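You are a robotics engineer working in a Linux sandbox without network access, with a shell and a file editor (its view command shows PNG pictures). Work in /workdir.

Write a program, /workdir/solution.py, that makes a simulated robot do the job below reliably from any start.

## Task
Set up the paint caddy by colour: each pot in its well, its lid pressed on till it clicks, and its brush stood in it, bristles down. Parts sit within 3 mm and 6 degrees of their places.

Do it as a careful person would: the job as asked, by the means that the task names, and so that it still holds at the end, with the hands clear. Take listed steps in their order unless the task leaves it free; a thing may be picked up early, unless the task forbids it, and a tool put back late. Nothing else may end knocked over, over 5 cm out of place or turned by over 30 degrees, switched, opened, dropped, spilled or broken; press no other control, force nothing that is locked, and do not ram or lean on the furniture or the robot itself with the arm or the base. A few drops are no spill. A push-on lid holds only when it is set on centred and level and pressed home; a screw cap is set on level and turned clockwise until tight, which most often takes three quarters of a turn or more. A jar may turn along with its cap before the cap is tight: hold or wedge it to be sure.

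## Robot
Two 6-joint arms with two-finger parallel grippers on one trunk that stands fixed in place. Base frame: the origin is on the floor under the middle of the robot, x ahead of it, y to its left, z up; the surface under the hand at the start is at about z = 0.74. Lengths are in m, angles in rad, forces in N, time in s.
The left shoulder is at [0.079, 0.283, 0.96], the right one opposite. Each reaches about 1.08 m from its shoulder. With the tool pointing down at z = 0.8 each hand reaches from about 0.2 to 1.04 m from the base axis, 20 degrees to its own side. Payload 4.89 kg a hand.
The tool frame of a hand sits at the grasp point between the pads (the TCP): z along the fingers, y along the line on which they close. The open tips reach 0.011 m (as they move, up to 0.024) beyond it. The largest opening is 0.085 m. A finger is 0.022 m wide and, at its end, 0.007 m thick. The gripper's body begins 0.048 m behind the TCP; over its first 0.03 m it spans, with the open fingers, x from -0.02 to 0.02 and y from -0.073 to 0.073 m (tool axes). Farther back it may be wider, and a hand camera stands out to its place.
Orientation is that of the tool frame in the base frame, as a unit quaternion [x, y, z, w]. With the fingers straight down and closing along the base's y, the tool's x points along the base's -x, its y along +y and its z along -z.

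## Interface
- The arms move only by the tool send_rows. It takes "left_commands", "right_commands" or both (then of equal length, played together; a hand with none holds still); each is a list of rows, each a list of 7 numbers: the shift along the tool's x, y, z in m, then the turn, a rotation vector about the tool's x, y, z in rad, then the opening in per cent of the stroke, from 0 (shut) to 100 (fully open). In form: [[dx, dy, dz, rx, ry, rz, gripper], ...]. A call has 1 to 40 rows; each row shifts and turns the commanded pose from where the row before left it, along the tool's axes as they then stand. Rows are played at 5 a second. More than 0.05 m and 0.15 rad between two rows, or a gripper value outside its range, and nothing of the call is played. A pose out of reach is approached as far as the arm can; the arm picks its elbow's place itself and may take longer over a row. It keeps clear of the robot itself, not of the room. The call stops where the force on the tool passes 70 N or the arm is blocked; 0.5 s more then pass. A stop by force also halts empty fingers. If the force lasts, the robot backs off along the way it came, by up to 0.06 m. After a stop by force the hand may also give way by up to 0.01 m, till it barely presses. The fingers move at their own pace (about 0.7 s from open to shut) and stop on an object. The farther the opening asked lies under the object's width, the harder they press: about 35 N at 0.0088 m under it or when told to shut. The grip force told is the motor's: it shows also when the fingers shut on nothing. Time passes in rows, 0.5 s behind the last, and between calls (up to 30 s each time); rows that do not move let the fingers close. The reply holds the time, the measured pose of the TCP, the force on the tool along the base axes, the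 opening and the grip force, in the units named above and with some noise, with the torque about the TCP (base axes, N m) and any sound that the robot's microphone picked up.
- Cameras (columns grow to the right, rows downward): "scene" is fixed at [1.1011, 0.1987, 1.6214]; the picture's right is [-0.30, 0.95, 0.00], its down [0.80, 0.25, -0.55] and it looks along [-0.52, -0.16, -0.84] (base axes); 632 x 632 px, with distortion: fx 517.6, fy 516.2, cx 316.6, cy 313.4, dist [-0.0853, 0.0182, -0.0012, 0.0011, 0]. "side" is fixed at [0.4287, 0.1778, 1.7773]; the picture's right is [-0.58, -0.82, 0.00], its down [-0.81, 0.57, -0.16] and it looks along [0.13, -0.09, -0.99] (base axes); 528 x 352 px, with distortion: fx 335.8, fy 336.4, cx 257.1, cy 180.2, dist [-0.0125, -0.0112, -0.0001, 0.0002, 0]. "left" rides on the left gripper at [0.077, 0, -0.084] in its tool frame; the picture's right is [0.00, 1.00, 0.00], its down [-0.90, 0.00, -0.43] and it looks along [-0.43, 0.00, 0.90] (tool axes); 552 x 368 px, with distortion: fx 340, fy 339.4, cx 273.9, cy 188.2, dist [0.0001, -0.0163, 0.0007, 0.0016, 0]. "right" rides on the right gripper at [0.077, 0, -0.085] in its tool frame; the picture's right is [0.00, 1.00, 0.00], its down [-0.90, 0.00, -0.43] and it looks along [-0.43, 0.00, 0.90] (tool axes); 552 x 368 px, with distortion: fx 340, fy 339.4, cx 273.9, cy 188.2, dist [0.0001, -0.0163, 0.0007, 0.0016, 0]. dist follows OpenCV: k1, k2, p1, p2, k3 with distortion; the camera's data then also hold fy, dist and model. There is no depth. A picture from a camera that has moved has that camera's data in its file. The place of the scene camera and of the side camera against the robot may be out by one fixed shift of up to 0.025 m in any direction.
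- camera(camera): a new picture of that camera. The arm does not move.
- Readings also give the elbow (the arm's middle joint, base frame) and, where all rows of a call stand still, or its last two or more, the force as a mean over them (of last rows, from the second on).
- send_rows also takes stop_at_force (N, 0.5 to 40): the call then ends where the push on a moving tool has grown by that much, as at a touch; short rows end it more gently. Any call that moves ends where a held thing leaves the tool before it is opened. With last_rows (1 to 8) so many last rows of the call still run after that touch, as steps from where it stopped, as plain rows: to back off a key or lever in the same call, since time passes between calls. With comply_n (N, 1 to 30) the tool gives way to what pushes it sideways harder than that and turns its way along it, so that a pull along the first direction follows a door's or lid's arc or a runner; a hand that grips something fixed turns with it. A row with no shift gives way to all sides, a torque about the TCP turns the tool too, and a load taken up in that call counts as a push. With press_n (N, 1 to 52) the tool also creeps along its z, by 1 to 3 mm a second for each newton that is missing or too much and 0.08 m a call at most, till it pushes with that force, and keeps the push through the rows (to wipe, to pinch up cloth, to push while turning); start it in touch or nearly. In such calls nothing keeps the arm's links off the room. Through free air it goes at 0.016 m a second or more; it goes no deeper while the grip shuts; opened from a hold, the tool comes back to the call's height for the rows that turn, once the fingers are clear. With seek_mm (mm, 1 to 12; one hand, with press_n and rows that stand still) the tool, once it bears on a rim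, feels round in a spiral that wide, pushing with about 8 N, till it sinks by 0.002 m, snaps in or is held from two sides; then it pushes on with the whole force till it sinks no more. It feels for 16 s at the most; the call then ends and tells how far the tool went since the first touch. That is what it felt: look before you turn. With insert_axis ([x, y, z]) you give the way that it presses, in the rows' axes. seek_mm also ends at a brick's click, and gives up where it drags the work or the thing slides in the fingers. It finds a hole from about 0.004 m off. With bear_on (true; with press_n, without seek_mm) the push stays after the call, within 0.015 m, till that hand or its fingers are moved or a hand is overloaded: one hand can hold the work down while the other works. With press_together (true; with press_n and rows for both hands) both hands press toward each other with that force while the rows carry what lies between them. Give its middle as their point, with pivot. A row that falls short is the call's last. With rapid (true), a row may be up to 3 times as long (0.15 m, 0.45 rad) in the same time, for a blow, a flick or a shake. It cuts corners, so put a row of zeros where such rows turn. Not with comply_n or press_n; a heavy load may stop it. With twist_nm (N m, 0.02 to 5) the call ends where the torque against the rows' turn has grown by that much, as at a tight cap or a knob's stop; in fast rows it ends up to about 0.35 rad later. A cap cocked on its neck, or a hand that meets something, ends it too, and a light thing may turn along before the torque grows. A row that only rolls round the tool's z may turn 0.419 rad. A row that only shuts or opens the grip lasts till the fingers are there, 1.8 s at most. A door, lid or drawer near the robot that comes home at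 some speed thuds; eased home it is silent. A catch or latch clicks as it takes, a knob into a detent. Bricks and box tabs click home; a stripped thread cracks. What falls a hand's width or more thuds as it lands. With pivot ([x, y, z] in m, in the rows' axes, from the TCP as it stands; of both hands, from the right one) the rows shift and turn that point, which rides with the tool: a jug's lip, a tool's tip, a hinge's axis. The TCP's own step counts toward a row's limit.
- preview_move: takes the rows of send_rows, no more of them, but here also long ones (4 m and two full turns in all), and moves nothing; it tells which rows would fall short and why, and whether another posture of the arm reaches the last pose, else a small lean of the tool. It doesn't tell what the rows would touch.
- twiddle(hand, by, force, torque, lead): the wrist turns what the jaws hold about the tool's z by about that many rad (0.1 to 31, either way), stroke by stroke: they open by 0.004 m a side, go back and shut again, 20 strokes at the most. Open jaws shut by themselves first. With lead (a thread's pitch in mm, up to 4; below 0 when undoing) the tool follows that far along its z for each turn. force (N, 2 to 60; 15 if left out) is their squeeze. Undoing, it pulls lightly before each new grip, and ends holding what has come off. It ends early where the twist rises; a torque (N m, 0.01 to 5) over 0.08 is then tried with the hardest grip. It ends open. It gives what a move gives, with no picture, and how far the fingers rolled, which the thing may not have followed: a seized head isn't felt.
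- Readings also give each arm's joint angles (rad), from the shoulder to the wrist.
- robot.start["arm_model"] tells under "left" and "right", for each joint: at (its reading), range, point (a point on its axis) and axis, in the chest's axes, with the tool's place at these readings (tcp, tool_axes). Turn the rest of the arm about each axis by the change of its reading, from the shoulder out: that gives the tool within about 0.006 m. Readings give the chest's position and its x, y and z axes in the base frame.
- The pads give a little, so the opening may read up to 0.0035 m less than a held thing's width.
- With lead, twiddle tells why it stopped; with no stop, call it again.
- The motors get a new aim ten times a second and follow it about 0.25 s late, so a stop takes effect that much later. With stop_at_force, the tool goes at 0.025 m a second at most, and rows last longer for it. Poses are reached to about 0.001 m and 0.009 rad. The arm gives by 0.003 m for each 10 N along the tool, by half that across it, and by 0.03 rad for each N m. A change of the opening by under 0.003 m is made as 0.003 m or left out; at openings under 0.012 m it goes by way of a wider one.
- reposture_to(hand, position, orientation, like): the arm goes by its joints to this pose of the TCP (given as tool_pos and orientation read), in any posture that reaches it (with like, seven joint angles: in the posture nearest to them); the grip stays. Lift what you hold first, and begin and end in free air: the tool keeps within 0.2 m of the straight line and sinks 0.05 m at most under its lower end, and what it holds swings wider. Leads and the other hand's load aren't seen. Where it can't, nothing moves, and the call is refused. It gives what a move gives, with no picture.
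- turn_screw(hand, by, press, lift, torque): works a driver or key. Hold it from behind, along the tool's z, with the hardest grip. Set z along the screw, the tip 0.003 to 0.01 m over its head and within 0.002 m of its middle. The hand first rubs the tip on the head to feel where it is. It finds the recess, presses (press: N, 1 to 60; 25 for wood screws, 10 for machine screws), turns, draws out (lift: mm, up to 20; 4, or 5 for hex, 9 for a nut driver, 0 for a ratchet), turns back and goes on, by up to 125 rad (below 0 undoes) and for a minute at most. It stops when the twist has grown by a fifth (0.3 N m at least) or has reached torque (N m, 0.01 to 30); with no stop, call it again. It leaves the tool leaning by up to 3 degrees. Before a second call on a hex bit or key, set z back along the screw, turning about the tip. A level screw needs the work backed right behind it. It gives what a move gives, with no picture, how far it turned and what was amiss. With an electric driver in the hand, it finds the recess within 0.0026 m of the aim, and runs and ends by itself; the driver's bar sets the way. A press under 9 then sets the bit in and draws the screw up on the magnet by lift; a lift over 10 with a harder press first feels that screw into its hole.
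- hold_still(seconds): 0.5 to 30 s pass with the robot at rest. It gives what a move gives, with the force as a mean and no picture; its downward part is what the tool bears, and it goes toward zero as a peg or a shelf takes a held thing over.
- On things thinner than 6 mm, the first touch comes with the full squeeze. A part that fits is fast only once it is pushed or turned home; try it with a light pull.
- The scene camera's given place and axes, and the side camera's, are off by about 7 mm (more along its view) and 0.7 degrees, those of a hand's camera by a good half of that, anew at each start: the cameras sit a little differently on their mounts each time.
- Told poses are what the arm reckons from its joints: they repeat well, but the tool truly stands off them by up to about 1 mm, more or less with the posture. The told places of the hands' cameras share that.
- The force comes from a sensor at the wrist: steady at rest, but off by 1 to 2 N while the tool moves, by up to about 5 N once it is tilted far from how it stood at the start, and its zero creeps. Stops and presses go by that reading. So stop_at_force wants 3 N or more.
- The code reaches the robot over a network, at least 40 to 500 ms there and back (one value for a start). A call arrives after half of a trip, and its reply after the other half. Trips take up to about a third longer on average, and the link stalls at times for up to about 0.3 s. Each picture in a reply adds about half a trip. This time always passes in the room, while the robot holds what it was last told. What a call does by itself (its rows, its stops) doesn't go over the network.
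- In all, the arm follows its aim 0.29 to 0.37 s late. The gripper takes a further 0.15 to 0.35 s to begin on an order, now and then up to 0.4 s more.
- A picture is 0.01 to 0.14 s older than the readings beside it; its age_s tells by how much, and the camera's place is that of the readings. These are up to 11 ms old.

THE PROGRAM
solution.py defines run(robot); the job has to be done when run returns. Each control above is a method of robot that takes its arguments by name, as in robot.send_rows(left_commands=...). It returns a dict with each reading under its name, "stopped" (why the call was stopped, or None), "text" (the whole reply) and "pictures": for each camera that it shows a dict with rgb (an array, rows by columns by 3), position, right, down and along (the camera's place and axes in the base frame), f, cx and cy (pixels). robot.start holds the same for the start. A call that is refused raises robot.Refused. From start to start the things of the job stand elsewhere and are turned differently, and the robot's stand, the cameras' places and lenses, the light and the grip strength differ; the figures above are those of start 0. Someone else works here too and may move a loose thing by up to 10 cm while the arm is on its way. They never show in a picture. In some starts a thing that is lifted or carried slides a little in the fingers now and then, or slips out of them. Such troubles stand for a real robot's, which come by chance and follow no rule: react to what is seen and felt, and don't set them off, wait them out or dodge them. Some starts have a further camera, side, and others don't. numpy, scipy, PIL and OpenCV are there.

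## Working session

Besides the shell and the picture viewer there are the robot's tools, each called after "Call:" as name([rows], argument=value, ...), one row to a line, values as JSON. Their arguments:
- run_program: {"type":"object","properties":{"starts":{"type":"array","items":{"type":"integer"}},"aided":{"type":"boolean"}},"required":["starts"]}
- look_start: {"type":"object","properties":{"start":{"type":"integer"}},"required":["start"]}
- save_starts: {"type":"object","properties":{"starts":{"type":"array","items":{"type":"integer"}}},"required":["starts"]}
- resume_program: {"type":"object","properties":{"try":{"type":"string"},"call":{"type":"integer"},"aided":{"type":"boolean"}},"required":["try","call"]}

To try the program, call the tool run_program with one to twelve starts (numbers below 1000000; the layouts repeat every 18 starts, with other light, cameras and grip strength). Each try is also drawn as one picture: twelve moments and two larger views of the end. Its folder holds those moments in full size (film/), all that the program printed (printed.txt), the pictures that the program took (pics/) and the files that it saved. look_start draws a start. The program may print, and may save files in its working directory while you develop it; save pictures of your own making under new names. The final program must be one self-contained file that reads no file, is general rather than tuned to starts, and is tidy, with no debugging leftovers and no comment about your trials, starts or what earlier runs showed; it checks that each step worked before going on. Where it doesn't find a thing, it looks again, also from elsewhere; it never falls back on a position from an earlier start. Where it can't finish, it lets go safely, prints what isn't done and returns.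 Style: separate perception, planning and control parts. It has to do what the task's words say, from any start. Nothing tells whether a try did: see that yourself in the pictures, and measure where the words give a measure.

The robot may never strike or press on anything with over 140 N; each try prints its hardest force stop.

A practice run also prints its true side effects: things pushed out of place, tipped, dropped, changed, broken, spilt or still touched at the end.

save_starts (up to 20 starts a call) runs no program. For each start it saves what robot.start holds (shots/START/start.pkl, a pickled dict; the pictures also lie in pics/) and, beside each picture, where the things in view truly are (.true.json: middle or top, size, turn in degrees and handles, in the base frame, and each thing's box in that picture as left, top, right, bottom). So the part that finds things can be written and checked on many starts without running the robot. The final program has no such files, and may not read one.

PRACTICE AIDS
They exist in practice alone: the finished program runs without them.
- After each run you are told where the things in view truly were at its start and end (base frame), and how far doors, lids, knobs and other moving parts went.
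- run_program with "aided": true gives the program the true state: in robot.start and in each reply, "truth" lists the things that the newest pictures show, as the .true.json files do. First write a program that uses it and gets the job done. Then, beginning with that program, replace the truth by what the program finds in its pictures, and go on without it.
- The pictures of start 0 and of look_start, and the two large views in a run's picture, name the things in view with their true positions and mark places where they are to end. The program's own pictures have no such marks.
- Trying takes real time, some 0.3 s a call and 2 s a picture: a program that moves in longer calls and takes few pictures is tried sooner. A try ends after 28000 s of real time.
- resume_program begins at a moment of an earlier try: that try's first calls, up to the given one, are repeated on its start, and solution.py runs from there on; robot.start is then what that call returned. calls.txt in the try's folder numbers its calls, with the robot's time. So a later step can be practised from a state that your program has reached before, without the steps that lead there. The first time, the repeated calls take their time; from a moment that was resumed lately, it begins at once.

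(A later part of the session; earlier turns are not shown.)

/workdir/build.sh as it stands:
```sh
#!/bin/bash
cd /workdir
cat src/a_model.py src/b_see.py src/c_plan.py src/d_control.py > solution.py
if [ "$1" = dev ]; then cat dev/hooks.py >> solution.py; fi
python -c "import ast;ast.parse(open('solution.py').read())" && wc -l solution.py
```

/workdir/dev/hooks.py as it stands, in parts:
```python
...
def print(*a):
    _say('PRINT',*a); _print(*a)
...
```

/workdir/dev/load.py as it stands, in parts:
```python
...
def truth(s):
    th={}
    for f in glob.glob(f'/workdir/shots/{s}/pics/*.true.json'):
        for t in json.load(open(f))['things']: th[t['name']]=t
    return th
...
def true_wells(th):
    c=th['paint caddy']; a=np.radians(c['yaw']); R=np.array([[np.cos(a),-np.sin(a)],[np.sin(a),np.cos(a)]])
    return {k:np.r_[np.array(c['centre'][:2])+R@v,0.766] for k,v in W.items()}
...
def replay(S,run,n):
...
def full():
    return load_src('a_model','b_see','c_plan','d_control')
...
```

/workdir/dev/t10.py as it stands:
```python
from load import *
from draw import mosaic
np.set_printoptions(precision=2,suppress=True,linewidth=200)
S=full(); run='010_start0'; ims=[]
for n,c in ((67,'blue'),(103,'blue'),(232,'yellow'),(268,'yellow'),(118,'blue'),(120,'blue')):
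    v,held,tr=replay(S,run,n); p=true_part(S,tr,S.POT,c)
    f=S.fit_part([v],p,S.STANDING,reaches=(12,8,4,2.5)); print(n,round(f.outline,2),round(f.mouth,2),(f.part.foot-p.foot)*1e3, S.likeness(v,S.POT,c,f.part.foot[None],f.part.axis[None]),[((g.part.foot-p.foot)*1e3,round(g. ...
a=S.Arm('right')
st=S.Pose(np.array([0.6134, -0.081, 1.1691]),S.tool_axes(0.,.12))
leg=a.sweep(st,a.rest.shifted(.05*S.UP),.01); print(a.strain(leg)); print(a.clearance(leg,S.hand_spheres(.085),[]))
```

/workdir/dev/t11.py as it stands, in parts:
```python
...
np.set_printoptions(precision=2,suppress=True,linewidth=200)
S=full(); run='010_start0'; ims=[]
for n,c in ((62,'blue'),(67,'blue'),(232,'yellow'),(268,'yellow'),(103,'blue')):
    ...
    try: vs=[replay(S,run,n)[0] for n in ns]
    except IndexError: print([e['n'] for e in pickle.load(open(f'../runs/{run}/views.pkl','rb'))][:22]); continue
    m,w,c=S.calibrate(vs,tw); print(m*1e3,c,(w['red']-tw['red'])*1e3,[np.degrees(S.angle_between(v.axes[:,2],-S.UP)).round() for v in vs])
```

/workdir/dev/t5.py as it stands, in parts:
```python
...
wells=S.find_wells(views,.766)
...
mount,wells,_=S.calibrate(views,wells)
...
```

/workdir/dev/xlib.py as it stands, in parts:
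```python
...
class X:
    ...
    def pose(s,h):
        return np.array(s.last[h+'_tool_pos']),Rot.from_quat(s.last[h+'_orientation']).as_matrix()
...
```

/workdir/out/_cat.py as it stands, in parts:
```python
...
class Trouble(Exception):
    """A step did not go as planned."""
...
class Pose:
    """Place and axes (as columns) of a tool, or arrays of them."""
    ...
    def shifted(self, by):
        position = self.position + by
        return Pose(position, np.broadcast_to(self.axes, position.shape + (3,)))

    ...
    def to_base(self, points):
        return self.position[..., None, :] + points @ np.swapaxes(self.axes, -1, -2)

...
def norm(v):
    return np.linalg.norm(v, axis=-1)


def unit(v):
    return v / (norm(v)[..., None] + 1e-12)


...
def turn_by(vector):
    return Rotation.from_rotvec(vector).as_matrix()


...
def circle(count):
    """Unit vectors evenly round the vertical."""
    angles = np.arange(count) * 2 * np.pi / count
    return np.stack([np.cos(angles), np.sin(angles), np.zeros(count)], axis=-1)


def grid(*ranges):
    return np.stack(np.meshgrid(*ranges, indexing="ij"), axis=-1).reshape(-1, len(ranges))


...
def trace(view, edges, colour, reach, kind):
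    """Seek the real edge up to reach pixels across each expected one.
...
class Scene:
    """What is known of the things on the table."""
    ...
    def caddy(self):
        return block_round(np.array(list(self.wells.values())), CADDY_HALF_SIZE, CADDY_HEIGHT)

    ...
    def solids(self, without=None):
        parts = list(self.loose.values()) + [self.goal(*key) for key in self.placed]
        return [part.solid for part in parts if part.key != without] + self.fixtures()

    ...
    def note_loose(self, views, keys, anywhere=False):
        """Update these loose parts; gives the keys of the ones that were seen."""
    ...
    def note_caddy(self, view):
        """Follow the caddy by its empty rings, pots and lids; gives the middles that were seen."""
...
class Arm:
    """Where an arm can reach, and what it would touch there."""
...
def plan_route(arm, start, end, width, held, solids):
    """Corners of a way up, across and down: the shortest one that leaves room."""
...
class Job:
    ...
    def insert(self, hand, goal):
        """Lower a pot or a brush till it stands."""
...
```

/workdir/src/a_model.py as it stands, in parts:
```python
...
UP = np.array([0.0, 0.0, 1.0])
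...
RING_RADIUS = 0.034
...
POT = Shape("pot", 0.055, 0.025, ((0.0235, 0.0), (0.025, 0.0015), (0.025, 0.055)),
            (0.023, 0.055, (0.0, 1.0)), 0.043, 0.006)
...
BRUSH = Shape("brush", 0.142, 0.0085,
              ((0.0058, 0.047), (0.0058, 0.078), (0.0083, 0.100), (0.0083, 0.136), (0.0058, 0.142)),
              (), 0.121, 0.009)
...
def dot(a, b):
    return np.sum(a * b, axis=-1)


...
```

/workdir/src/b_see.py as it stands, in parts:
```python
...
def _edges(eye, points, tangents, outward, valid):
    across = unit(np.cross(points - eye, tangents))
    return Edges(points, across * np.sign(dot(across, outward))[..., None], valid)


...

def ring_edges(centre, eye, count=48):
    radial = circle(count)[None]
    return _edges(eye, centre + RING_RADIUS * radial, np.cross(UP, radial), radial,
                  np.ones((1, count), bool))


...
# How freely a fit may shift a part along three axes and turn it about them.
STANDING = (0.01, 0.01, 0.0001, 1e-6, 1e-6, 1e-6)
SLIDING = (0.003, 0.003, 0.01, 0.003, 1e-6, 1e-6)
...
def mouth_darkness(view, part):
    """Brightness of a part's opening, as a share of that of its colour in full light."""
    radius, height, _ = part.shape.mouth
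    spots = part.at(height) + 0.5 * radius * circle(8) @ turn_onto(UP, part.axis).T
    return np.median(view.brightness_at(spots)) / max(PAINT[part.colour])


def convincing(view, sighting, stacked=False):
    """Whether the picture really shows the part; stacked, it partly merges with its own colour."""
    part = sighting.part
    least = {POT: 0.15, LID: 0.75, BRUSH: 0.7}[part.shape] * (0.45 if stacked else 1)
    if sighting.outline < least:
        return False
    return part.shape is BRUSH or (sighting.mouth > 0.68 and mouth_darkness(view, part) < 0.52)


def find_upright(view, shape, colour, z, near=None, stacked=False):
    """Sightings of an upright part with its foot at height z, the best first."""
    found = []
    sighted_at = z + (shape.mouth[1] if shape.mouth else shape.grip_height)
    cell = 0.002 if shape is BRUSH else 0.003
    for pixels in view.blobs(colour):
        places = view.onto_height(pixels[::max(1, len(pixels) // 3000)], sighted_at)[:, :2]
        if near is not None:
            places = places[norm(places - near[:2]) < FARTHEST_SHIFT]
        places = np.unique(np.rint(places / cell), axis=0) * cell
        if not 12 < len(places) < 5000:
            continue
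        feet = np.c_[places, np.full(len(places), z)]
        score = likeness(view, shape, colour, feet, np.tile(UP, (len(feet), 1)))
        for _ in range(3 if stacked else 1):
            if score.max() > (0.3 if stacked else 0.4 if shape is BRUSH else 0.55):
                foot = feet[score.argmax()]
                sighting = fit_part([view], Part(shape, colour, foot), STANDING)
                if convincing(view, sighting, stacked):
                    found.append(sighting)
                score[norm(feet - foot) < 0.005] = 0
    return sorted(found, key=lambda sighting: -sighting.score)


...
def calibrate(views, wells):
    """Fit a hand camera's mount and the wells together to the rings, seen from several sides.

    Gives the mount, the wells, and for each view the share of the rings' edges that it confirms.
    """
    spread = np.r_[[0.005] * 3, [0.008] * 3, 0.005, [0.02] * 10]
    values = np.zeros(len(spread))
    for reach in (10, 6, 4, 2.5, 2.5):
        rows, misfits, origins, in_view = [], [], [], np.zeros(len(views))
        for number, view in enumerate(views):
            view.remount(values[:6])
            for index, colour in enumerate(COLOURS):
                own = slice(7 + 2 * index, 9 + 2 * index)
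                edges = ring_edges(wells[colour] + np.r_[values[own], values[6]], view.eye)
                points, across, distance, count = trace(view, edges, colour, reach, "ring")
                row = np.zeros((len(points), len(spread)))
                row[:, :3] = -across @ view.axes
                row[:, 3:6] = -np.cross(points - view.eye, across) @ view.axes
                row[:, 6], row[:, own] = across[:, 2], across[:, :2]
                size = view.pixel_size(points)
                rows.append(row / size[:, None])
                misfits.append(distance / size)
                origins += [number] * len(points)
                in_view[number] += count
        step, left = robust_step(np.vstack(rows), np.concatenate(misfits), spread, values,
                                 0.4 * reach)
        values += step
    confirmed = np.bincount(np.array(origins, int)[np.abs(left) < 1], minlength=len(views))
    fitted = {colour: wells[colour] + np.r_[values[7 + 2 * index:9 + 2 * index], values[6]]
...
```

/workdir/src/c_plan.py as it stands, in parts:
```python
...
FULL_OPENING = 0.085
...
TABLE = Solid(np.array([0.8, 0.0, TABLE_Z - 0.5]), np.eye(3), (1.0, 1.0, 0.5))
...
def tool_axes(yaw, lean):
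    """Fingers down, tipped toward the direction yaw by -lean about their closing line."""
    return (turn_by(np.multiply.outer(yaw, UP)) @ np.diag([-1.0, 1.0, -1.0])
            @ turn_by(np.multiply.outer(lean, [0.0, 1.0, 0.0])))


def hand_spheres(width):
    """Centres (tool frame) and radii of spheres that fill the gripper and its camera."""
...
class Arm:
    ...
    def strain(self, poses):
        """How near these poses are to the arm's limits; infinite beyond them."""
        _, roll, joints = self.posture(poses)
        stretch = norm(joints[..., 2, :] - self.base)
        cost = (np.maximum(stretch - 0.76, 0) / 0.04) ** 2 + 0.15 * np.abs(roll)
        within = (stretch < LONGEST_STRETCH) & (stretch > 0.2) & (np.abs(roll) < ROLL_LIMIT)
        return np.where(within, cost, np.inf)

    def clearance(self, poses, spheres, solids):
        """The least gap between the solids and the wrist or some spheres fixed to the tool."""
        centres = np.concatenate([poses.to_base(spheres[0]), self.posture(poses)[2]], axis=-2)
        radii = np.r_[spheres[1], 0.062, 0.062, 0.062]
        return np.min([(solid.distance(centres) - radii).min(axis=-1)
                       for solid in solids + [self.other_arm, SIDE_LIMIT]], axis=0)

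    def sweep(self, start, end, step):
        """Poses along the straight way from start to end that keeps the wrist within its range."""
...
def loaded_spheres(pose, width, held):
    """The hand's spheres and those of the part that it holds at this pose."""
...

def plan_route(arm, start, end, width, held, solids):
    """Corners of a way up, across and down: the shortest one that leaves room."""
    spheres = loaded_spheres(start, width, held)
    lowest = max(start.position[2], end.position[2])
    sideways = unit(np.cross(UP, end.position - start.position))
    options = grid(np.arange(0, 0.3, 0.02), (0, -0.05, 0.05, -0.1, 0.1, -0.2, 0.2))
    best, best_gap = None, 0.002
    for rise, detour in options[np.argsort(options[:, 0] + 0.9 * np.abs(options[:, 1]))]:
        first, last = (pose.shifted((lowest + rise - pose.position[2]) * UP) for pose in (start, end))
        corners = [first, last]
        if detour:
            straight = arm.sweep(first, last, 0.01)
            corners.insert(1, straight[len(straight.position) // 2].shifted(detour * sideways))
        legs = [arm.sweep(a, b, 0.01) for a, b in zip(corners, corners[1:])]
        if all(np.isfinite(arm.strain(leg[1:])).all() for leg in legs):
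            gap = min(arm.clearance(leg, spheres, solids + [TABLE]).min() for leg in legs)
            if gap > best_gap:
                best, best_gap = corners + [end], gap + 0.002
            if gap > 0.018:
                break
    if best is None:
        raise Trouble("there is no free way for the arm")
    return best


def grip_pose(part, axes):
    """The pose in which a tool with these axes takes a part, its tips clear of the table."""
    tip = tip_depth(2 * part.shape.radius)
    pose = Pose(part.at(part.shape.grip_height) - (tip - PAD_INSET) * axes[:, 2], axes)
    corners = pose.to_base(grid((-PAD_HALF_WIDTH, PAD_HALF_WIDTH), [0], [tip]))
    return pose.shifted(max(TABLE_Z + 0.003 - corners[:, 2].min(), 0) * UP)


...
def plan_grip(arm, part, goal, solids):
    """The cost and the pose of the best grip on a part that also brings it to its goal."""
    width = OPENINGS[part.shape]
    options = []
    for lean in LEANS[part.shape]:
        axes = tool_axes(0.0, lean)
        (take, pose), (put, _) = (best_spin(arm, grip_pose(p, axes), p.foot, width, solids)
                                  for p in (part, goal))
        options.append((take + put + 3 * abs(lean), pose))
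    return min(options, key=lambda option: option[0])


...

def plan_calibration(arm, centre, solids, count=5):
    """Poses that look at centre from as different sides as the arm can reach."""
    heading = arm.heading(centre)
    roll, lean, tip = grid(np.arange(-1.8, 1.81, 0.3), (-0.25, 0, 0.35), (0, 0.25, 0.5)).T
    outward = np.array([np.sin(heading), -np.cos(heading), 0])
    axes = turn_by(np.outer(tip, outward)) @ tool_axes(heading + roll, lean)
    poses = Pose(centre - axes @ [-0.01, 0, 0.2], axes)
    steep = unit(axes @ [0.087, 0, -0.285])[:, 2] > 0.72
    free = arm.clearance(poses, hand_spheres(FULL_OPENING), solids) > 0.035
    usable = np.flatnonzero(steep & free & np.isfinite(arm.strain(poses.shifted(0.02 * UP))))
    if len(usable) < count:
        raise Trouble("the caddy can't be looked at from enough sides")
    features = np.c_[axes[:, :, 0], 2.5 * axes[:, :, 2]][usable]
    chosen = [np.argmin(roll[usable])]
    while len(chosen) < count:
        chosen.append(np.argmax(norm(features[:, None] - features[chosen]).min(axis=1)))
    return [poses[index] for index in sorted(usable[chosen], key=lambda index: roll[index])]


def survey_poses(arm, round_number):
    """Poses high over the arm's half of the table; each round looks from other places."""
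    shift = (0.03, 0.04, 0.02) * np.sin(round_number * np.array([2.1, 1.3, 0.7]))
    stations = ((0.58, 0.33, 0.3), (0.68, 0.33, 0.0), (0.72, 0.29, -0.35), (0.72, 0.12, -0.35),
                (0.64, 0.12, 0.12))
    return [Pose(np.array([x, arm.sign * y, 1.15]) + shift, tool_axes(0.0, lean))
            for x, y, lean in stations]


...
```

View /workdir/out/m.png

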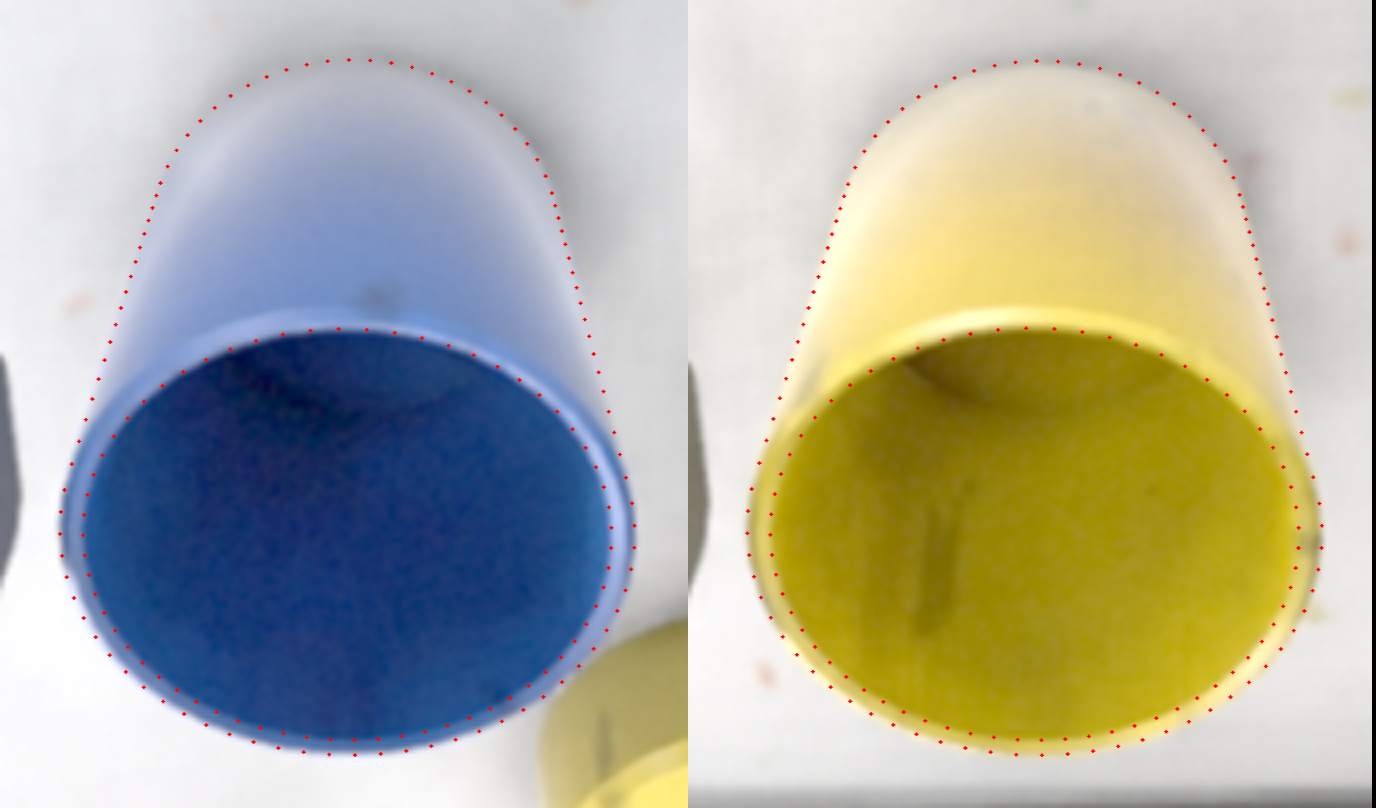

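```bash
cd /workdir/dev; cat > t12.py <<'EOF'
from load import *
np.set_printoptions(precision=3,suppress=True,linewidth=200)
S=full(); run='010_start0'
log=pickle.load(open(f'../runs/{run}/views.pkl','rb'))
vs=[replay(S,run,e['n'])[0] for e in log[-10:]]
sc=S.Scene(); sc.wells=true_wells(truth(0))
for v in vs: print(list(sc.note_caddy(v)),sc.caddy.centre)
sc.note_loose(vs,S.ALL_KEYS,True)
for k,p in sc.loose.items(): print(p,p.foot,end='; ')
print(sc.rack)
a=S.Arm('right'); st=S.Pose(*log[-1]['pose']); print(st, np.linalg.det(st.axes))
print(S.plan_route(a,st,a.rest,.085,None,sc.solids())[0].position)
EOF
python t12.py; tail -32 ../runs/010_start0/trace.txt | head -12 | cut -c1-150
```

```text
['red', 'yellow', 'orange'] [ 0.612 -0.     0.753]
['red', 'yellow', 'orange'] [ 0.611 -0.001  0.753]
[] [ 0.611 -0.001  0.753]
[] [ 0.611 -0.001  0.753]
['red', 'yellow', 'blue', 'orange', 'green'] [0.611 0.    0.753]
['red', 'yellow', 'orange', 'green'] [0.61  0.    0.753]
['yellow', 'blue', 'green'] [ 0.61  -0.002  0.753]
[] [ 0.61  -0.002  0.753]
[] [ 0.61  -0.002  0.753]
['red', 'yellow', 'blue', 'orange', 'green'] [ 0.611 -0.002  0.753]
red pot [0.55  0.217 0.74 ]; yellow pot [0.749 0.211 0.74 ]; orange pot [0.672 0.26  0.74 ]; green pot [0.58  0.368 0.74 ]; red lid [ 0.576 -0.328  0.74 ]; yellow lid [ 0.592 -0.214  0.74 ]; blue lid [0.744 0.116 0.74 ]; orange lid [ 0.474 -0.334  0.74 ]; green lid [0.467 0.291 0.74 ]; red brush [ 0.748 -0.293  0.746]; yellow brush [ 0.756 -0.16   0.746]; blue brush [ 0.75  -0.248  0.746]; orange brush [ 0.743 -0.336  0.746]; green brush [ 0.753 -0.204  0.746]; Solid(centre=array([ 0.75 , -0.248,  0.763]), axes=array([[ 0.071, -0.997,  0.   ],
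       [ 0.997,  0.071,  0.   ],
       [ 0.   ,  0.   ,  1.   ]]), half_size=(0.112, 0.021, 0.023), cylinder=False)
Pose(position=array([ 0.613, -0.081,  1.169]), axes=array([[-0.993,  0.   , -0.118],
       [-0.   ,  1.   ,  0.004],
       [ 0.118,  0.004, -0.993]])) 1.0000000000000002
[ 0.613 -0.081  1.169]
hover orange pot
PRINT Trying again: there is no free way for the arm.
  #463 t612 r n1 d6.4 g100  pos [0.6053, -0.0854, 1.3212] F [-0.1, 0.2, -0.9] w 0.0851 0.0 
hover orange pot
PRINT Trying again: there is no free way for the arm.
  #464 t614 r n1 d6.4 g100  pos [0.6045, -0.0858, 1.3231] F [-0.3, 0.8, -0.7] w 0.0851 0.2 
hover orange pot
PRINT Trying again: there is no free way for the arm.
  #465 t615 r n1 d6.4 g100  pos [0.6035, -0.0863, 1.3258] F [0.1, 0.5, -0.9] w 0.0851 0.1 
hover orange pot
PRINT Trying again: there is no free way for the arm.
  #466 t616 r n1 d6.4 g100  pos [0.6029, -0.0862, 1.3273] F [-0.7, 0.7, -1.4] w 0.0851 0.1 
```

```bash
cd /workdir; python - <<'EOF'
s=open('src/c_plan.py').read()
old=s[s.index('def plan_route('):s.index('def grip_pose(')]
s=s.replace(old,'''def plan_route(arm, start, end, width, held, solids):
    """Corners of a way that goes straight up or down, across, and straight down or up."""
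    spheres = loaded_spheres(start, width, held)
    ends = np.array([start.position[2], end.position[2]])
    sideways = unit(np.cross(UP, end.position - start.position))
    heights = ends.max() + np.arange(-np.ptp(ends) // 0.02 + 1, 15) * 0.02
    options = grid(np.union1d(heights, ends), (0, -0.05, 0.05, -0.1, 0.1, -0.2, 0.2))
    effort = np.abs(options[:, 0] - ends.max()) + 0.9 * np.abs(options[:, 1])
    best, best_gap = None, 0.002
    for z, detour in options[np.argsort(effort)]:
        first, last = (pose.shifted((z - pose.position[2]) * UP) for pose in (start, end))
        corners = [first, last]
        if detour:
            straight = arm.sweep(first, last, 0.01)
            corners.insert(1, straight[len(straight.position) // 2].shifted(detour * sideways))
        checked = [start] * int(z < ends[0]) + corners + [end] * int(z < ends[1])
        legs = [arm.sweep(a, b, 0.01) for a, b in zip(checked, checked[1:])]
        if all(np.isfinite(arm.strain(leg[1:])).all() for leg in legs):
            gap = min(arm.clearance(leg, spheres, solids + [TABLE]).min() for leg in legs)
            if gap > best_gap:
                best, best_gap = corners + [end], gap + 0.002
            if gap > 0.018:
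                break
    if best is None:
        raise Trouble("there is no free way for the arm")
    return best


''')
old=s[s.index('def plan_calibration('):s.index('def survey_poses(')]
s=s.replace(old,'''def plan_calibration(arm, centre, solids, count=6):
    """Poses that look at centre from as different sides and distances as the arm can reach."""
    heading = arm.heading(centre)
    roll, lean, tip, distance = grid(np.arange(-1.8, 1.81, 0.3), (-0.25, 0, 0.35), (0, 0.25, 0.5),
                                     (0.11, 0.15, 0.28)).T
    outward = np.array([np.sin(heading), -np.cos(heading), 0])
    axes = turn_by(np.outer(tip, outward)) @ tool_axes(heading + roll, lean)
    poses = Pose(centre - distance[:, None] * axes[:, :, 2], axes)
    steep = unit(poses.to_base(np.array([[0.077, 0, -0.085]]))[:, 0] - centre)[:, 2] > 0.72
    free = arm.clearance(poses, hand_spheres(FULL_OPENING), solids) > 0.035
    usable = np.flatnonzero(steep & free & np.isfinite(arm.strain(poses.shifted(0.04 * UP))))
    if len(usable) < count:
        raise Trouble("the caddy can't be looked at from enough sides")
    features = np.c_[axes[:, :, 0], 2.5 * axes[:, :, 2], 10 * distance][usable]
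    chosen = [np.argmin(roll[usable] + distance[usable])]
    while len(chosen) < count:
        chosen.append(np.argmax(norm(features[:, None] - features[chosen]).min(axis=1)))
    return [poses[index] for index in sorted(usable[chosen], key=lambda index: roll[index])]


''')
s=s.replace("        options.append((take + put + 3 * abs(lean), pose))","        options.append((take + put + 3 * abs(lean) - 0.8 * arm.sign * part.foot[1], pose))")
open('src/c_plan.py','w').write(s)

s=open('src/b_see.py').read()
s=s.replace("spread = np.r_[[0.005] * 3, [0.008] * 3, 0.005, [0.02] * 10]","spread = np.r_[[0.008] * 3, [0.008] * 3, 0.005, [0.02] * 10, 0.0003]")
s=s.replace('''                row[:, 6], row[:, own] = across[:, 2], across[:, :2]
''','''                row[:, 6], row[:, own] = across[:, 2], across[:, :2]
                row[:, -1] = dot(across, points - centre) / RING_RADIUS
''')
s=s.replace('''                edges = ring_edges(wells[colour] + np.r_[values[own], values[6]], view.eye)
''','''                centre = wells[colour] + np.r_[values[own], values[6]]
                edges = ring_edges(centre, view.eye, RING_RADIUS + values[-1])
''')
s=s.replace('''def ring_edges(centre, eye, count=48):
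    radial = circle(count)[None]
    return _edges(eye, centre + RING_RADIUS * radial,''','''def ring_edges(centre, eye, radius=RING_RADIUS, count=48):
    radial = circle(count)[None]
    return _edges(eye, centre + radius * radial,''')
s=s.replace("for reach in (10, 6, 4, 2.5, 2.5):\n        rows, misfits, origins, in_view = [], [], [], np.zeros","for reach in (14, 10, 6, 4, 2.5, 2.5):\n        rows, misfits, origins, in_view = [], [], [], np.zeros")
s=s.replace("STANDING = (0.01, 0.01, 0.0001,","STANDING = (0.01, 0.01, 0.0003,")
s=s.replace("least = {POT: 0.15,","least = {POT: 0.25,").replace("mouth_darkness(view, part) < 0.52","mouth_darkness(view, part) < 0.5").replace("0.4 if shape is BRUSH else 0.55)","0.4 if shape is BRUSH else 0.6)")
open('src/b_see.py','w').write(s)
EOF
./build.sh dev; cd dev; python t10.py | head -6; python t5.py | head -4
```

```text
1485 solution.py
67 0.64 1.0 [-0.01  0.43  1.78] [0.8] [(array([-0.01,  0.42,  1.77]), np.float64(0.64), np.float64(1.0)), (array([-0.01,  0.42,  1.77]), np.float64(0.63), np.float64(1.0)), (array([-0.01,  0.42,  1.77]), np.float64(0.63), np.float64(1.0))]
103 0.81 0.94 [ 0.89 -1.74  1.21] [0.84] [(array([ 0.88, -1.75,  1.22]), np.float64(0.81), np.float64(0.96)), (array([ 0.89, -1.74,  1.22]), np.float64(0.81), np.float64(0.94))]
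232 0.91 0.9 [0.14 0.5  1.97] [0.8] [(array([0.09, 0.51, 2.01]), np.float64(0.91), np.float64(0.94)), (array([0.1 , 0.51, 1.99]), np.float64(0.9), np.float64(0.92))]
268 0.9 0.79 [0.48 0.55 1.87] [0.8] [(array([0.42, 0.56, 1.91]), np.float64(0.87), np.float64(0.9)), (array([0.43, 0.56, 1.9 ]), np.float64(0.87), np.float64(0.83))]
118 0.56 0.92 [ 1.78 -1.57  0.63] [0.68] [(array([ 1.78, -1.57,  0.63]), np.float64(0.57), np.float64(0.92))]
120 0.49 1.0 [ 1.59 -1.91  0.31] [0.68] [(array([ 1.59, -1.91,  0.31]), np.float64(0.49), np.float64(1.0))]
11
[ 0.06 -1.06 -2.64 -3.78 -1.49  1.26] [0.96 0.95 0.95 0.97 0.97 0.95 0.95 0.93 0.94 0.95 0.95] [array([ 0.28, -1.78,  0.67]), array([ 0.58, -1.72,  0.67])] 0.19
[ 0.39 -0.91 -3.82 -4.03 -2.98  2.48] [0.97 0.93 0.97 0.95 0.96 0.96] [array([ 0.37, -1.65,  1.3 ]), array([ 0.53, -1.8 ,  1.3 ])] 0.11
[-0.12 -1.29 -1.92 -4.23 -0.84  1.35] [0.95 0.97 0.95 0.96 0.96] [array([ 0.29, -1.9 ,  0.47]), array([ 0.63, -1.66,  0.47])] 0.09
```

Call:
run_program(starts=[0], aided=true)

```text
start 0: the program ran to its end; ended at 1361 s after 1075 calls; force stops 0; side effects: none; picture: runs/012_start0/film.png
truly, at the start (base frame, m): paint caddy middle [0.61, 0.0, 0.753], turned -90.0 degrees; red paint pot middle [0.549, 0.217, 0.767], turned -107.0 degrees; red chubby brush middle [0.745, -0.291, 0.817], turned -95.0 degrees; yellow paint pot middle [0.748, 0.211, 0.767], turned -67.0 degrees; yellow chubby brush middle [0.755, -0.159, 0.817], turned -95.0 degrees; blue paint pot middle [0.489, -0.19, 0.767], turned -159.0 degrees; blue chubby brush middle [0.748, -0.247, 0.817], turned -95.0 degrees; orange paint pot middle [0.671, 0.26, 0.767], turned -9.0 degrees; orange chubby brush middle [0.741, -0.334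, 0.817], turned -95.0 degrees; green paint pot middle [0.579, 0.368, 0.767], turned 83.0 degrees; green chubby brush middle [0.752, -0.203, 0.817], turned -95.0 degrees; red funnel lid middle [0.574, -0.325, 0.751], turned -125.0 degrees; yellow funnel lid middle [0.59, -0.213, 0.751], turned 164.0 degrees; blue funnel lid middle [0.743, 0.116, 0.751], turned -13.0 degrees; orange funnel lid middle [0.472, -0.332, 0.751], turned 6.0 degrees; green funnel lid middle [0.466, 0.29, 0.751], turned -84.0 degrees
truly, at the end (base frame, m): paint caddy middle [0.61, 0.0, 0.753], turned -90.0 degrees; red paint pot middle [0.648, 0.087, 0.773], turned -114.0 degrees; red chubby brush middle [0.647, 0.087, 0.821], turned -147.0 degrees; yellow paint pot middle [0.648, 0.0, 0.773], turned -81.0 degrees; yellow chubby brush middle [0.755, -0.159, 0.817], turned -95.0 degrees; blue paint pot middle [0.648, -0.088, 0.773], turned -160.0 degrees; blue chubby brush middle [0.648, -0.088, 0.821], turned -162.0 degrees; orange paint pot middle [0.574, 0.044, 0.773], turned -34.0 degrees; orange chubby brush middle [0.741, -0.334, 0.817], turned -95.0 degrees; green paint pot middle [0.686, 0.306, 0.765], turned 139.0 degrees; green chubby brush middle [0.752, -0.203, 0.817], turned -95.0 degrees; red funnel lid middle [0.648, 0.087, 0.804], turned -87.0 degrees; yellow funnel lid middle [0.648, -0.001, 0.805], turned 149.0 degrees; blue funnel lid middle [0.648, -0.088, 0.804], turned -26.0 degrees; orange funnel lid middle [0.574, 0.044, 0.805], turned 43.0 degrees; green funnel lid middle [0.466, 0.29, 0.751], turned -84.0 degrees
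Trying again: the yellow pot stops 13 mm short of its place.
Trying again: the green pot is no longer between the fingers.
Trying again: the green pot has slipped out of the fingers.
Trying again: the green pot was not found.
Trying again: the green pot was not found.
Trying again: the green pot was not found.
Trying again: the green pot was not found.
Trying again: the yellow lid did not click.
Trying again: the yellow lid was not found.
Trying again: the yellow lid was not found.
Trying again: the yellow lid was not found.
Trying again: the yellow lid was not found.
Trying again: the yellow lid was not found.
Trying again: the blue lid is no longer between the fingers.
Trying again: the orange lid did not click.
Trying again: the orange lid was not found.
Trying again: the orange lid was not found.
Trying again: the orange lid was not found.
Trying again: the orange lid was not found.
Trying again: the orange lid was not found.
Trying again: the blue brush does not stand in its place.
Trying again: the blue brush was not found.
Trying again: the blue brush was not found.
Trying again: the blue brush was not found.
Trying again: the blue brush was not found.
Trying again: the blue brush was not found.
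Trying again: the red brush does not stand in its place.
Trying again: the red brush was not found.
Trying again: the red brush was not found.
Trying again: the red brush was not found.
Trying again: the red brush was not found.
Trying again: the red brush was not found.
Not done: green pot, yellow lid, orange lid, green lid, red brush, yellow brush, blue brush, orange brush, green brush.
calls 1075 robot time 1360.9 cpu 110
```

```bash
cd /workdir; cat > dev/tr.sh <<'EOF'
#!/bin/bash
# compact trace: skip survey internals and plain moves
awk '/^survey/{s=1} /^   loose/{s=0} !s' runs/$1/trace.txt | grep -v "^  #.* cam " | grep -E -v "^  #[0-9]+ t[0-9]+ [lr] n[0-9]+ d[0-9.]+ g[0-9]+  pos .* [0-9.]+ $" | grep -v -E "stop_at_force': 5\} pos .* [0-9.]+ $" | sed -e "s/stopped in row \([0-9]*\) ([a-z]* hand): the force on the tool changed by/STOP r\1/" -e "s/{'stop_at_force': \([0-9]*\)}/sf\1/" | cut -c1-${2:-150}
EOF
chmod +x dev/tr.sh; dev/tr.sh 012_start0 | grep -v -E "^(   loose|hover|aim|confirm|PRINT.*not found)" | head -120
```

```text
calibrate right
   mount [-0.2, -1.3, -1.7, -3.9, 0.2, -0.4] ring z 0.7662
calibrate left
   mount [0.5, -1.5, -10.7, 0.8, 1.8, -7.3] ring z 0.7669
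install blue pot
   grip right lean 0 roll 0.05 gap 45.1 err [1.4, -1.7, -0.3] true_tilt 0
   held in tool [0.4, -1.0, 10.9] tilt 0.2 err [1.5, -1.1, -1.0] true_tilt 0
   goal [0.6487, -0.0899, 0.746] 
insert right blue pot
   lined up: foot-goal [-0.1, -0.3, 24.6] tilt 0.3
  #90 t133 r n23 d27.1 g0 sf6 pos [0.6494, -0.0887, 0.7992] F [-0.2, 0.3, 0.2] w 0.0496 34.5 STOP r23 as much as was asked; the commanded pose now lie
install yellow pot
   grip left lean 0 roll -0.02 gap 27.6 err [0.6, 0.2, 0.5] true_tilt 0
   held in tool [-4.9, 0.2, 16.6] tilt 4.8 err [5.9, -2.3, -4.7] true_tilt 0
   goal [0.6473, 0.0004, 0.746] 
insert left yellow pot
   lined up: foot-goal [-0.4, -0.4, 23.8] tilt 0.2
  #117 t169 l n22 d26.3 g0 sf6 pos [0.644, 0.0012, 0.8194] F [0.1, -0.2, 1.9] w 0.0492 34.7 STOP r13 as much as was asked; the commanded pose now lies
PRINT Trying again: the yellow pot stops 13 mm short of its place.
   held in tool [-0.4, 1.2, 11.8] tilt 4.5 err [1.3, -0.1, -0.2] true_tilt 5
   goal [0.6477, 0.0003, 0.746] 
insert left yellow pot
   lined up: foot-goal [-0.4, -0.3, 23.0] tilt 0.3
  #129 t185 l n22 d25.5 g0 sf6 pos [0.647, -0.0011, 0.8008] F [0.3, -0.2, 1.3] w 0.0492 34.3 STOP r22 as much as was asked; the commanded pose now lie
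install red pot
   grip left lean 0 roll 0.01 gap 39.8 err [0.8, 0.5, 0.5] true_tilt 0
   held in tool [0.5, 1.2, 10.7] tilt 0.0 err [0.7, 0.1, 0.3] true_tilt 0
   goal [0.6476, 0.0884, 0.746] 
insert left red pot
   lined up: foot-goal [-0.5, 0.1, 24.5] tilt 0.2
  #153 t216 l n23 d27.0 g0 sf6 pos [0.6482, 0.0871, 0.8] F [0.0, -0.1, 1.2] w 0.0492 35.0 STOP r23 as much as was asked; the commanded pose now lies o
install orange pot
   grip left lean 0 roll 0.04 gap 74.2 err [0.3, 0.1, 0.4] true_tilt 0
   held in tool [-0.6, 0.6, 10.6] tilt 0.3 err [0.5, 0.6, 0.5] true_tilt 0
   goal [0.5728, 0.0443, 0.746] 
insert left orange pot
   lined up: foot-goal [0.2, -0.7, 24.0] tilt 0.4
  #179 t248 l n23 d26.5 g0 sf6 pos [0.5721, 0.0435, 0.8002] F [0.2, -0.1, 0.9] w 0.0488 34.5 STOP r23 as much as was asked; the commanded pose now lie
install green pot
   grip left lean 0 roll -0.03 gap 82.5 err [1.3, 0.4, 0.5] true_tilt 0
PRINT Trying again: the green pot is no longer between the fingers.
   grip left lean 0 roll -0.05 gap 128.7 err [1.1, 0.6, 0.5] true_tilt 0
  #232 t313 l n13 d380.5 g0  pos [0.6433, 0.2023, 0.9096] F [-0.4, 0.0, 0.3] w 0.0256 1.6 stopped in row 4 (left hand): the held thing left the tool; 
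PRINT Trying again: the green pot has slipped out of the fingers.
install red lid
   grip right lean 0 roll -0.05 gap 33.3 err [1.1, -2.2, -0.4] true_tilt 0
   held in tool [1.2, -1.2, 10.2] tilt 0.5 err [2.0, -0.7, -0.6] true_tilt 0
   goal [0.6493, 0.0858, 0.793] err [1.3, -2.2, 0.5] true_tilt 0
click_on right red lid
   lined up: foot-goal [0.7, -0.3, 12.5] tilt 0.4
  #360 t472 r n18 d17.5 g0 sf10 pos [0.6501, 0.0877, 0.8183] F [-0.9, -0.4, 1.0] w 0.0568 34.3 STOP r18 as much as was asked; the commanded pose now l
  #361 t475 r n11 d10.0 g0 sf16 pos [0.6504, 0.0879, 0.8183] F [-1.3, -0.4, 1.7] w 0.0568 34.9 STOP r11 as much as was asked; the commanded pose now l
   held in tool [1.2, -1.2, 10.1] tilt 0.4 err [1.0, -1.7, -0.4] true_tilt 0
press_home right red lid
  #367 t486 r n30 d29.9 g42 sf36 pos [0.6494, 0.0871, 0.8369] F [-0.5, -0.2, 2.8] w 0.0452 2.2 STOP r29 as much as was asked; the commanded pose now l
install yellow lid
   grip right lean 0 roll 0.52 gap 33.1 err [1.4, -1.4, -0.6] true_tilt 0
   held in tool [-0.4, -0.8, 9.9] tilt 0.3 err [1.6, -0.9, -0.6] true_tilt 0
   goal [0.6479, -0.002, 0.793] err [1.9, -2.0, 0.5] true_tilt 0
click_on right yellow lid
   lined up: foot-goal [0.0, 0.3, 12.2] tilt 0.1
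  #390 t517 r n18 d17.2 g0 sf10 pos [0.6475, -0.0013, 0.818] F [0.0, -0.3, 0.9] w 0.0564 34.1 STOP r18 as much as was asked; the commanded pose now li
  #391 t520 r n11 d10.0 g0 sf16 pos [0.6482, -0.0008, 0.8179] F [-0.2, 0.1, 1.7] w 0.0564 34.6 STOP r11 as much as was asked; the commanded pose now l
   held in tool [0.4, -1.4, 9.3] tilt 0.1 err [1.3, -1.2, 0.1] true_tilt 0
  #393 t522 r n1 d0.0 g87  pos [0.6474, -0.0012, 0.8168] F [-0.6, -0.1, -0.5] w 0.0745 0.0  heard: snap
press_home right yellow lid
  #397 t531 r n31 d30.5 g42 sf36 pos [0.6491, -0.0009, 0.8393] F [0.7, 0.1, 4.7] w 0.0333 0.8 STOP r28 as much as was asked; the commanded pose now li
PRINT Trying again: the yellow lid did not click.
install blue lid
   grip left lean 0 roll -0.02 gap 26.3 err [1.2, 0.6, 0.4] true_tilt 0
PRINT Trying again: the blue lid is no longer between the fingers.
   grip left lean 0 roll -0.02 gap 26.7 err [1.1, 0.6, 0.5] true_tilt 0
   held in tool [0.5, 1.1, 9.8] tilt 0.3 err [0.5, 0.6, 1.2] true_tilt 0
   goal [0.6479, -0.0882, 0.793] err [0.9, -0.2, 0.5] true_tilt 0
click_on left blue lid
   lined up: foot-goal [0.4, 0.1, 12.3] tilt 0.3
  #582 t748 l n18 d17.3 g0 sf10 pos [0.6484, -0.0895, 0.82] F [0.7, 0.2, 1.6] w 0.0564 33.7 STOP r17 as much as was asked; the commanded pose now lies
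  #583 t751 l n11 d10.0 g0 sf16 pos [0.6488, -0.0895, 0.82] F [0.3, 0.2, 2.9] w 0.0564 33.9 STOP r11 as much as was asked; the commanded pose now lies
   held in tool [2.8, 0.8, 10.0] tilt 0.2 err [-0.2, 0.6, 1.5] true_tilt 0
press_home left blue lid
  #589 t763 l n30 d29.3 g42 sf36 pos [0.6481, -0.0888, 0.8376] F [0.3, 0.0, 4.3] w 0.0365 0.1 STOP r30 as much as was asked; the commanded pose now li
install orange lid
   grip right lean 0 roll -0.01 gap 141.5 err [0.8, -1.7, -0.3] true_tilt 0
   held in tool [1.6, -1.3, 10.4] tilt 0.1 err [1.8, -1.2, -0.5] true_tilt 0
   goal [0.5741, 0.0425, 0.793] err [2.1, -1.5, 0.5] true_tilt 0
click_on right orange lid
   lined up: foot-goal [0.2, 0.2, 12.3] tilt 0.2
  #615 t799 r n18 d17.3 g0 sf10 pos [0.5753, 0.0449, 0.8181] F [0.4, 1.0, 1.1] w 0.056 34.6 STOP r18 as much as was asked; the commanded pose now lies
  #616 t802 r n11 d10.0 g0 sf16 pos [0.5753, 0.0452, 0.818] F [-0.4, 0.3, 2.3] w 0.056 35.1 STOP r11 as much as was asked; the commanded pose now lies
   held in tool [2.4, -1.4, 8.7] tilt 0.1 err [0.9, -2.2, 0.8] true_tilt 0
  #618 t804 r n1 d0.0 g87  pos [0.5753, 0.0451, 0.8172] F [-0.3, 1.0, 0.0] w 0.0739 0.0  heard: snap
press_home right orange lid
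  #622 t813 r n30 d29.7 g42 sf36 pos [0.5753, 0.0433, 0.8394] F [-0.2, 0.7, 2.8] w 0.0319 0.0 STOP r26 as much as was asked; the commanded pose now li
PRINT Trying again: the orange lid did not click.
install blue brush
   grip right lean 0 roll 1.39 gap 27.5 err [0.9, -2.0, -0.3] true_tilt 0
   held in tool [-2.5, -1.0, 16.7] tilt 0.5 err [1.8, -1.2, -1.7] true_tilt 1
   goal [0.6497, -0.0897, 0.749] err [1.7, -1.7, 0.0] true_tilt 0
insert right blue brush
   lined up: foot-goal [-0.4, -0.1, 69.6] tilt 0.1
  #775 t1006 r n24 d59.6 g0 sf6 pos [0.6471, -0.0901, 0.896] F [0.2, 0.1, -0.3] w 0.0167 34.6 
  #776 t1009 r n10 d11.9 g0 sf6 pos [0.6472, -0.0888, 0.8852] F [-0.1, -0.1, 1.8] w 0.0167 34.9 
PRINT Trying again: the blue brush does not stand in its place.
install red brush
   grip right lean 0 roll 1.45 gap 30.8 err [0.7, -1.9, -0.4] true_tilt 0
   held in tool [-3.5, -1.5, 16.7] tilt 0.4 err [2.2, -0.7, -2.3] true_tilt 0
   goal [0.6498, 0.0857, 0.749] err [1.8, -1.3, 0.0] true_tilt 0
insert right red brush
   lined up: foot-goal [-0.4, 0.9, 70.0] tilt 0.5
  #935 t1203 r n25 d60.0 g0 sf6 pos [0.6461, 0.0848, 0.8959] F [0.1, 0.4, -0.1] w 0.0167 34.3 
  #936 t1206 r n10 d11.7 g0 sf6 pos [0.6455, 0.0858, 0.8855] F [0.4, 0.5, 1.7] w 0.0167 34.6 
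PRINT Trying again: the red brush does not stand in its place.
PRINT Not done: green pot, yellow lid, orange lid, green lid, red brush, yellow brush, blue brush, orange brush, green brush.
```

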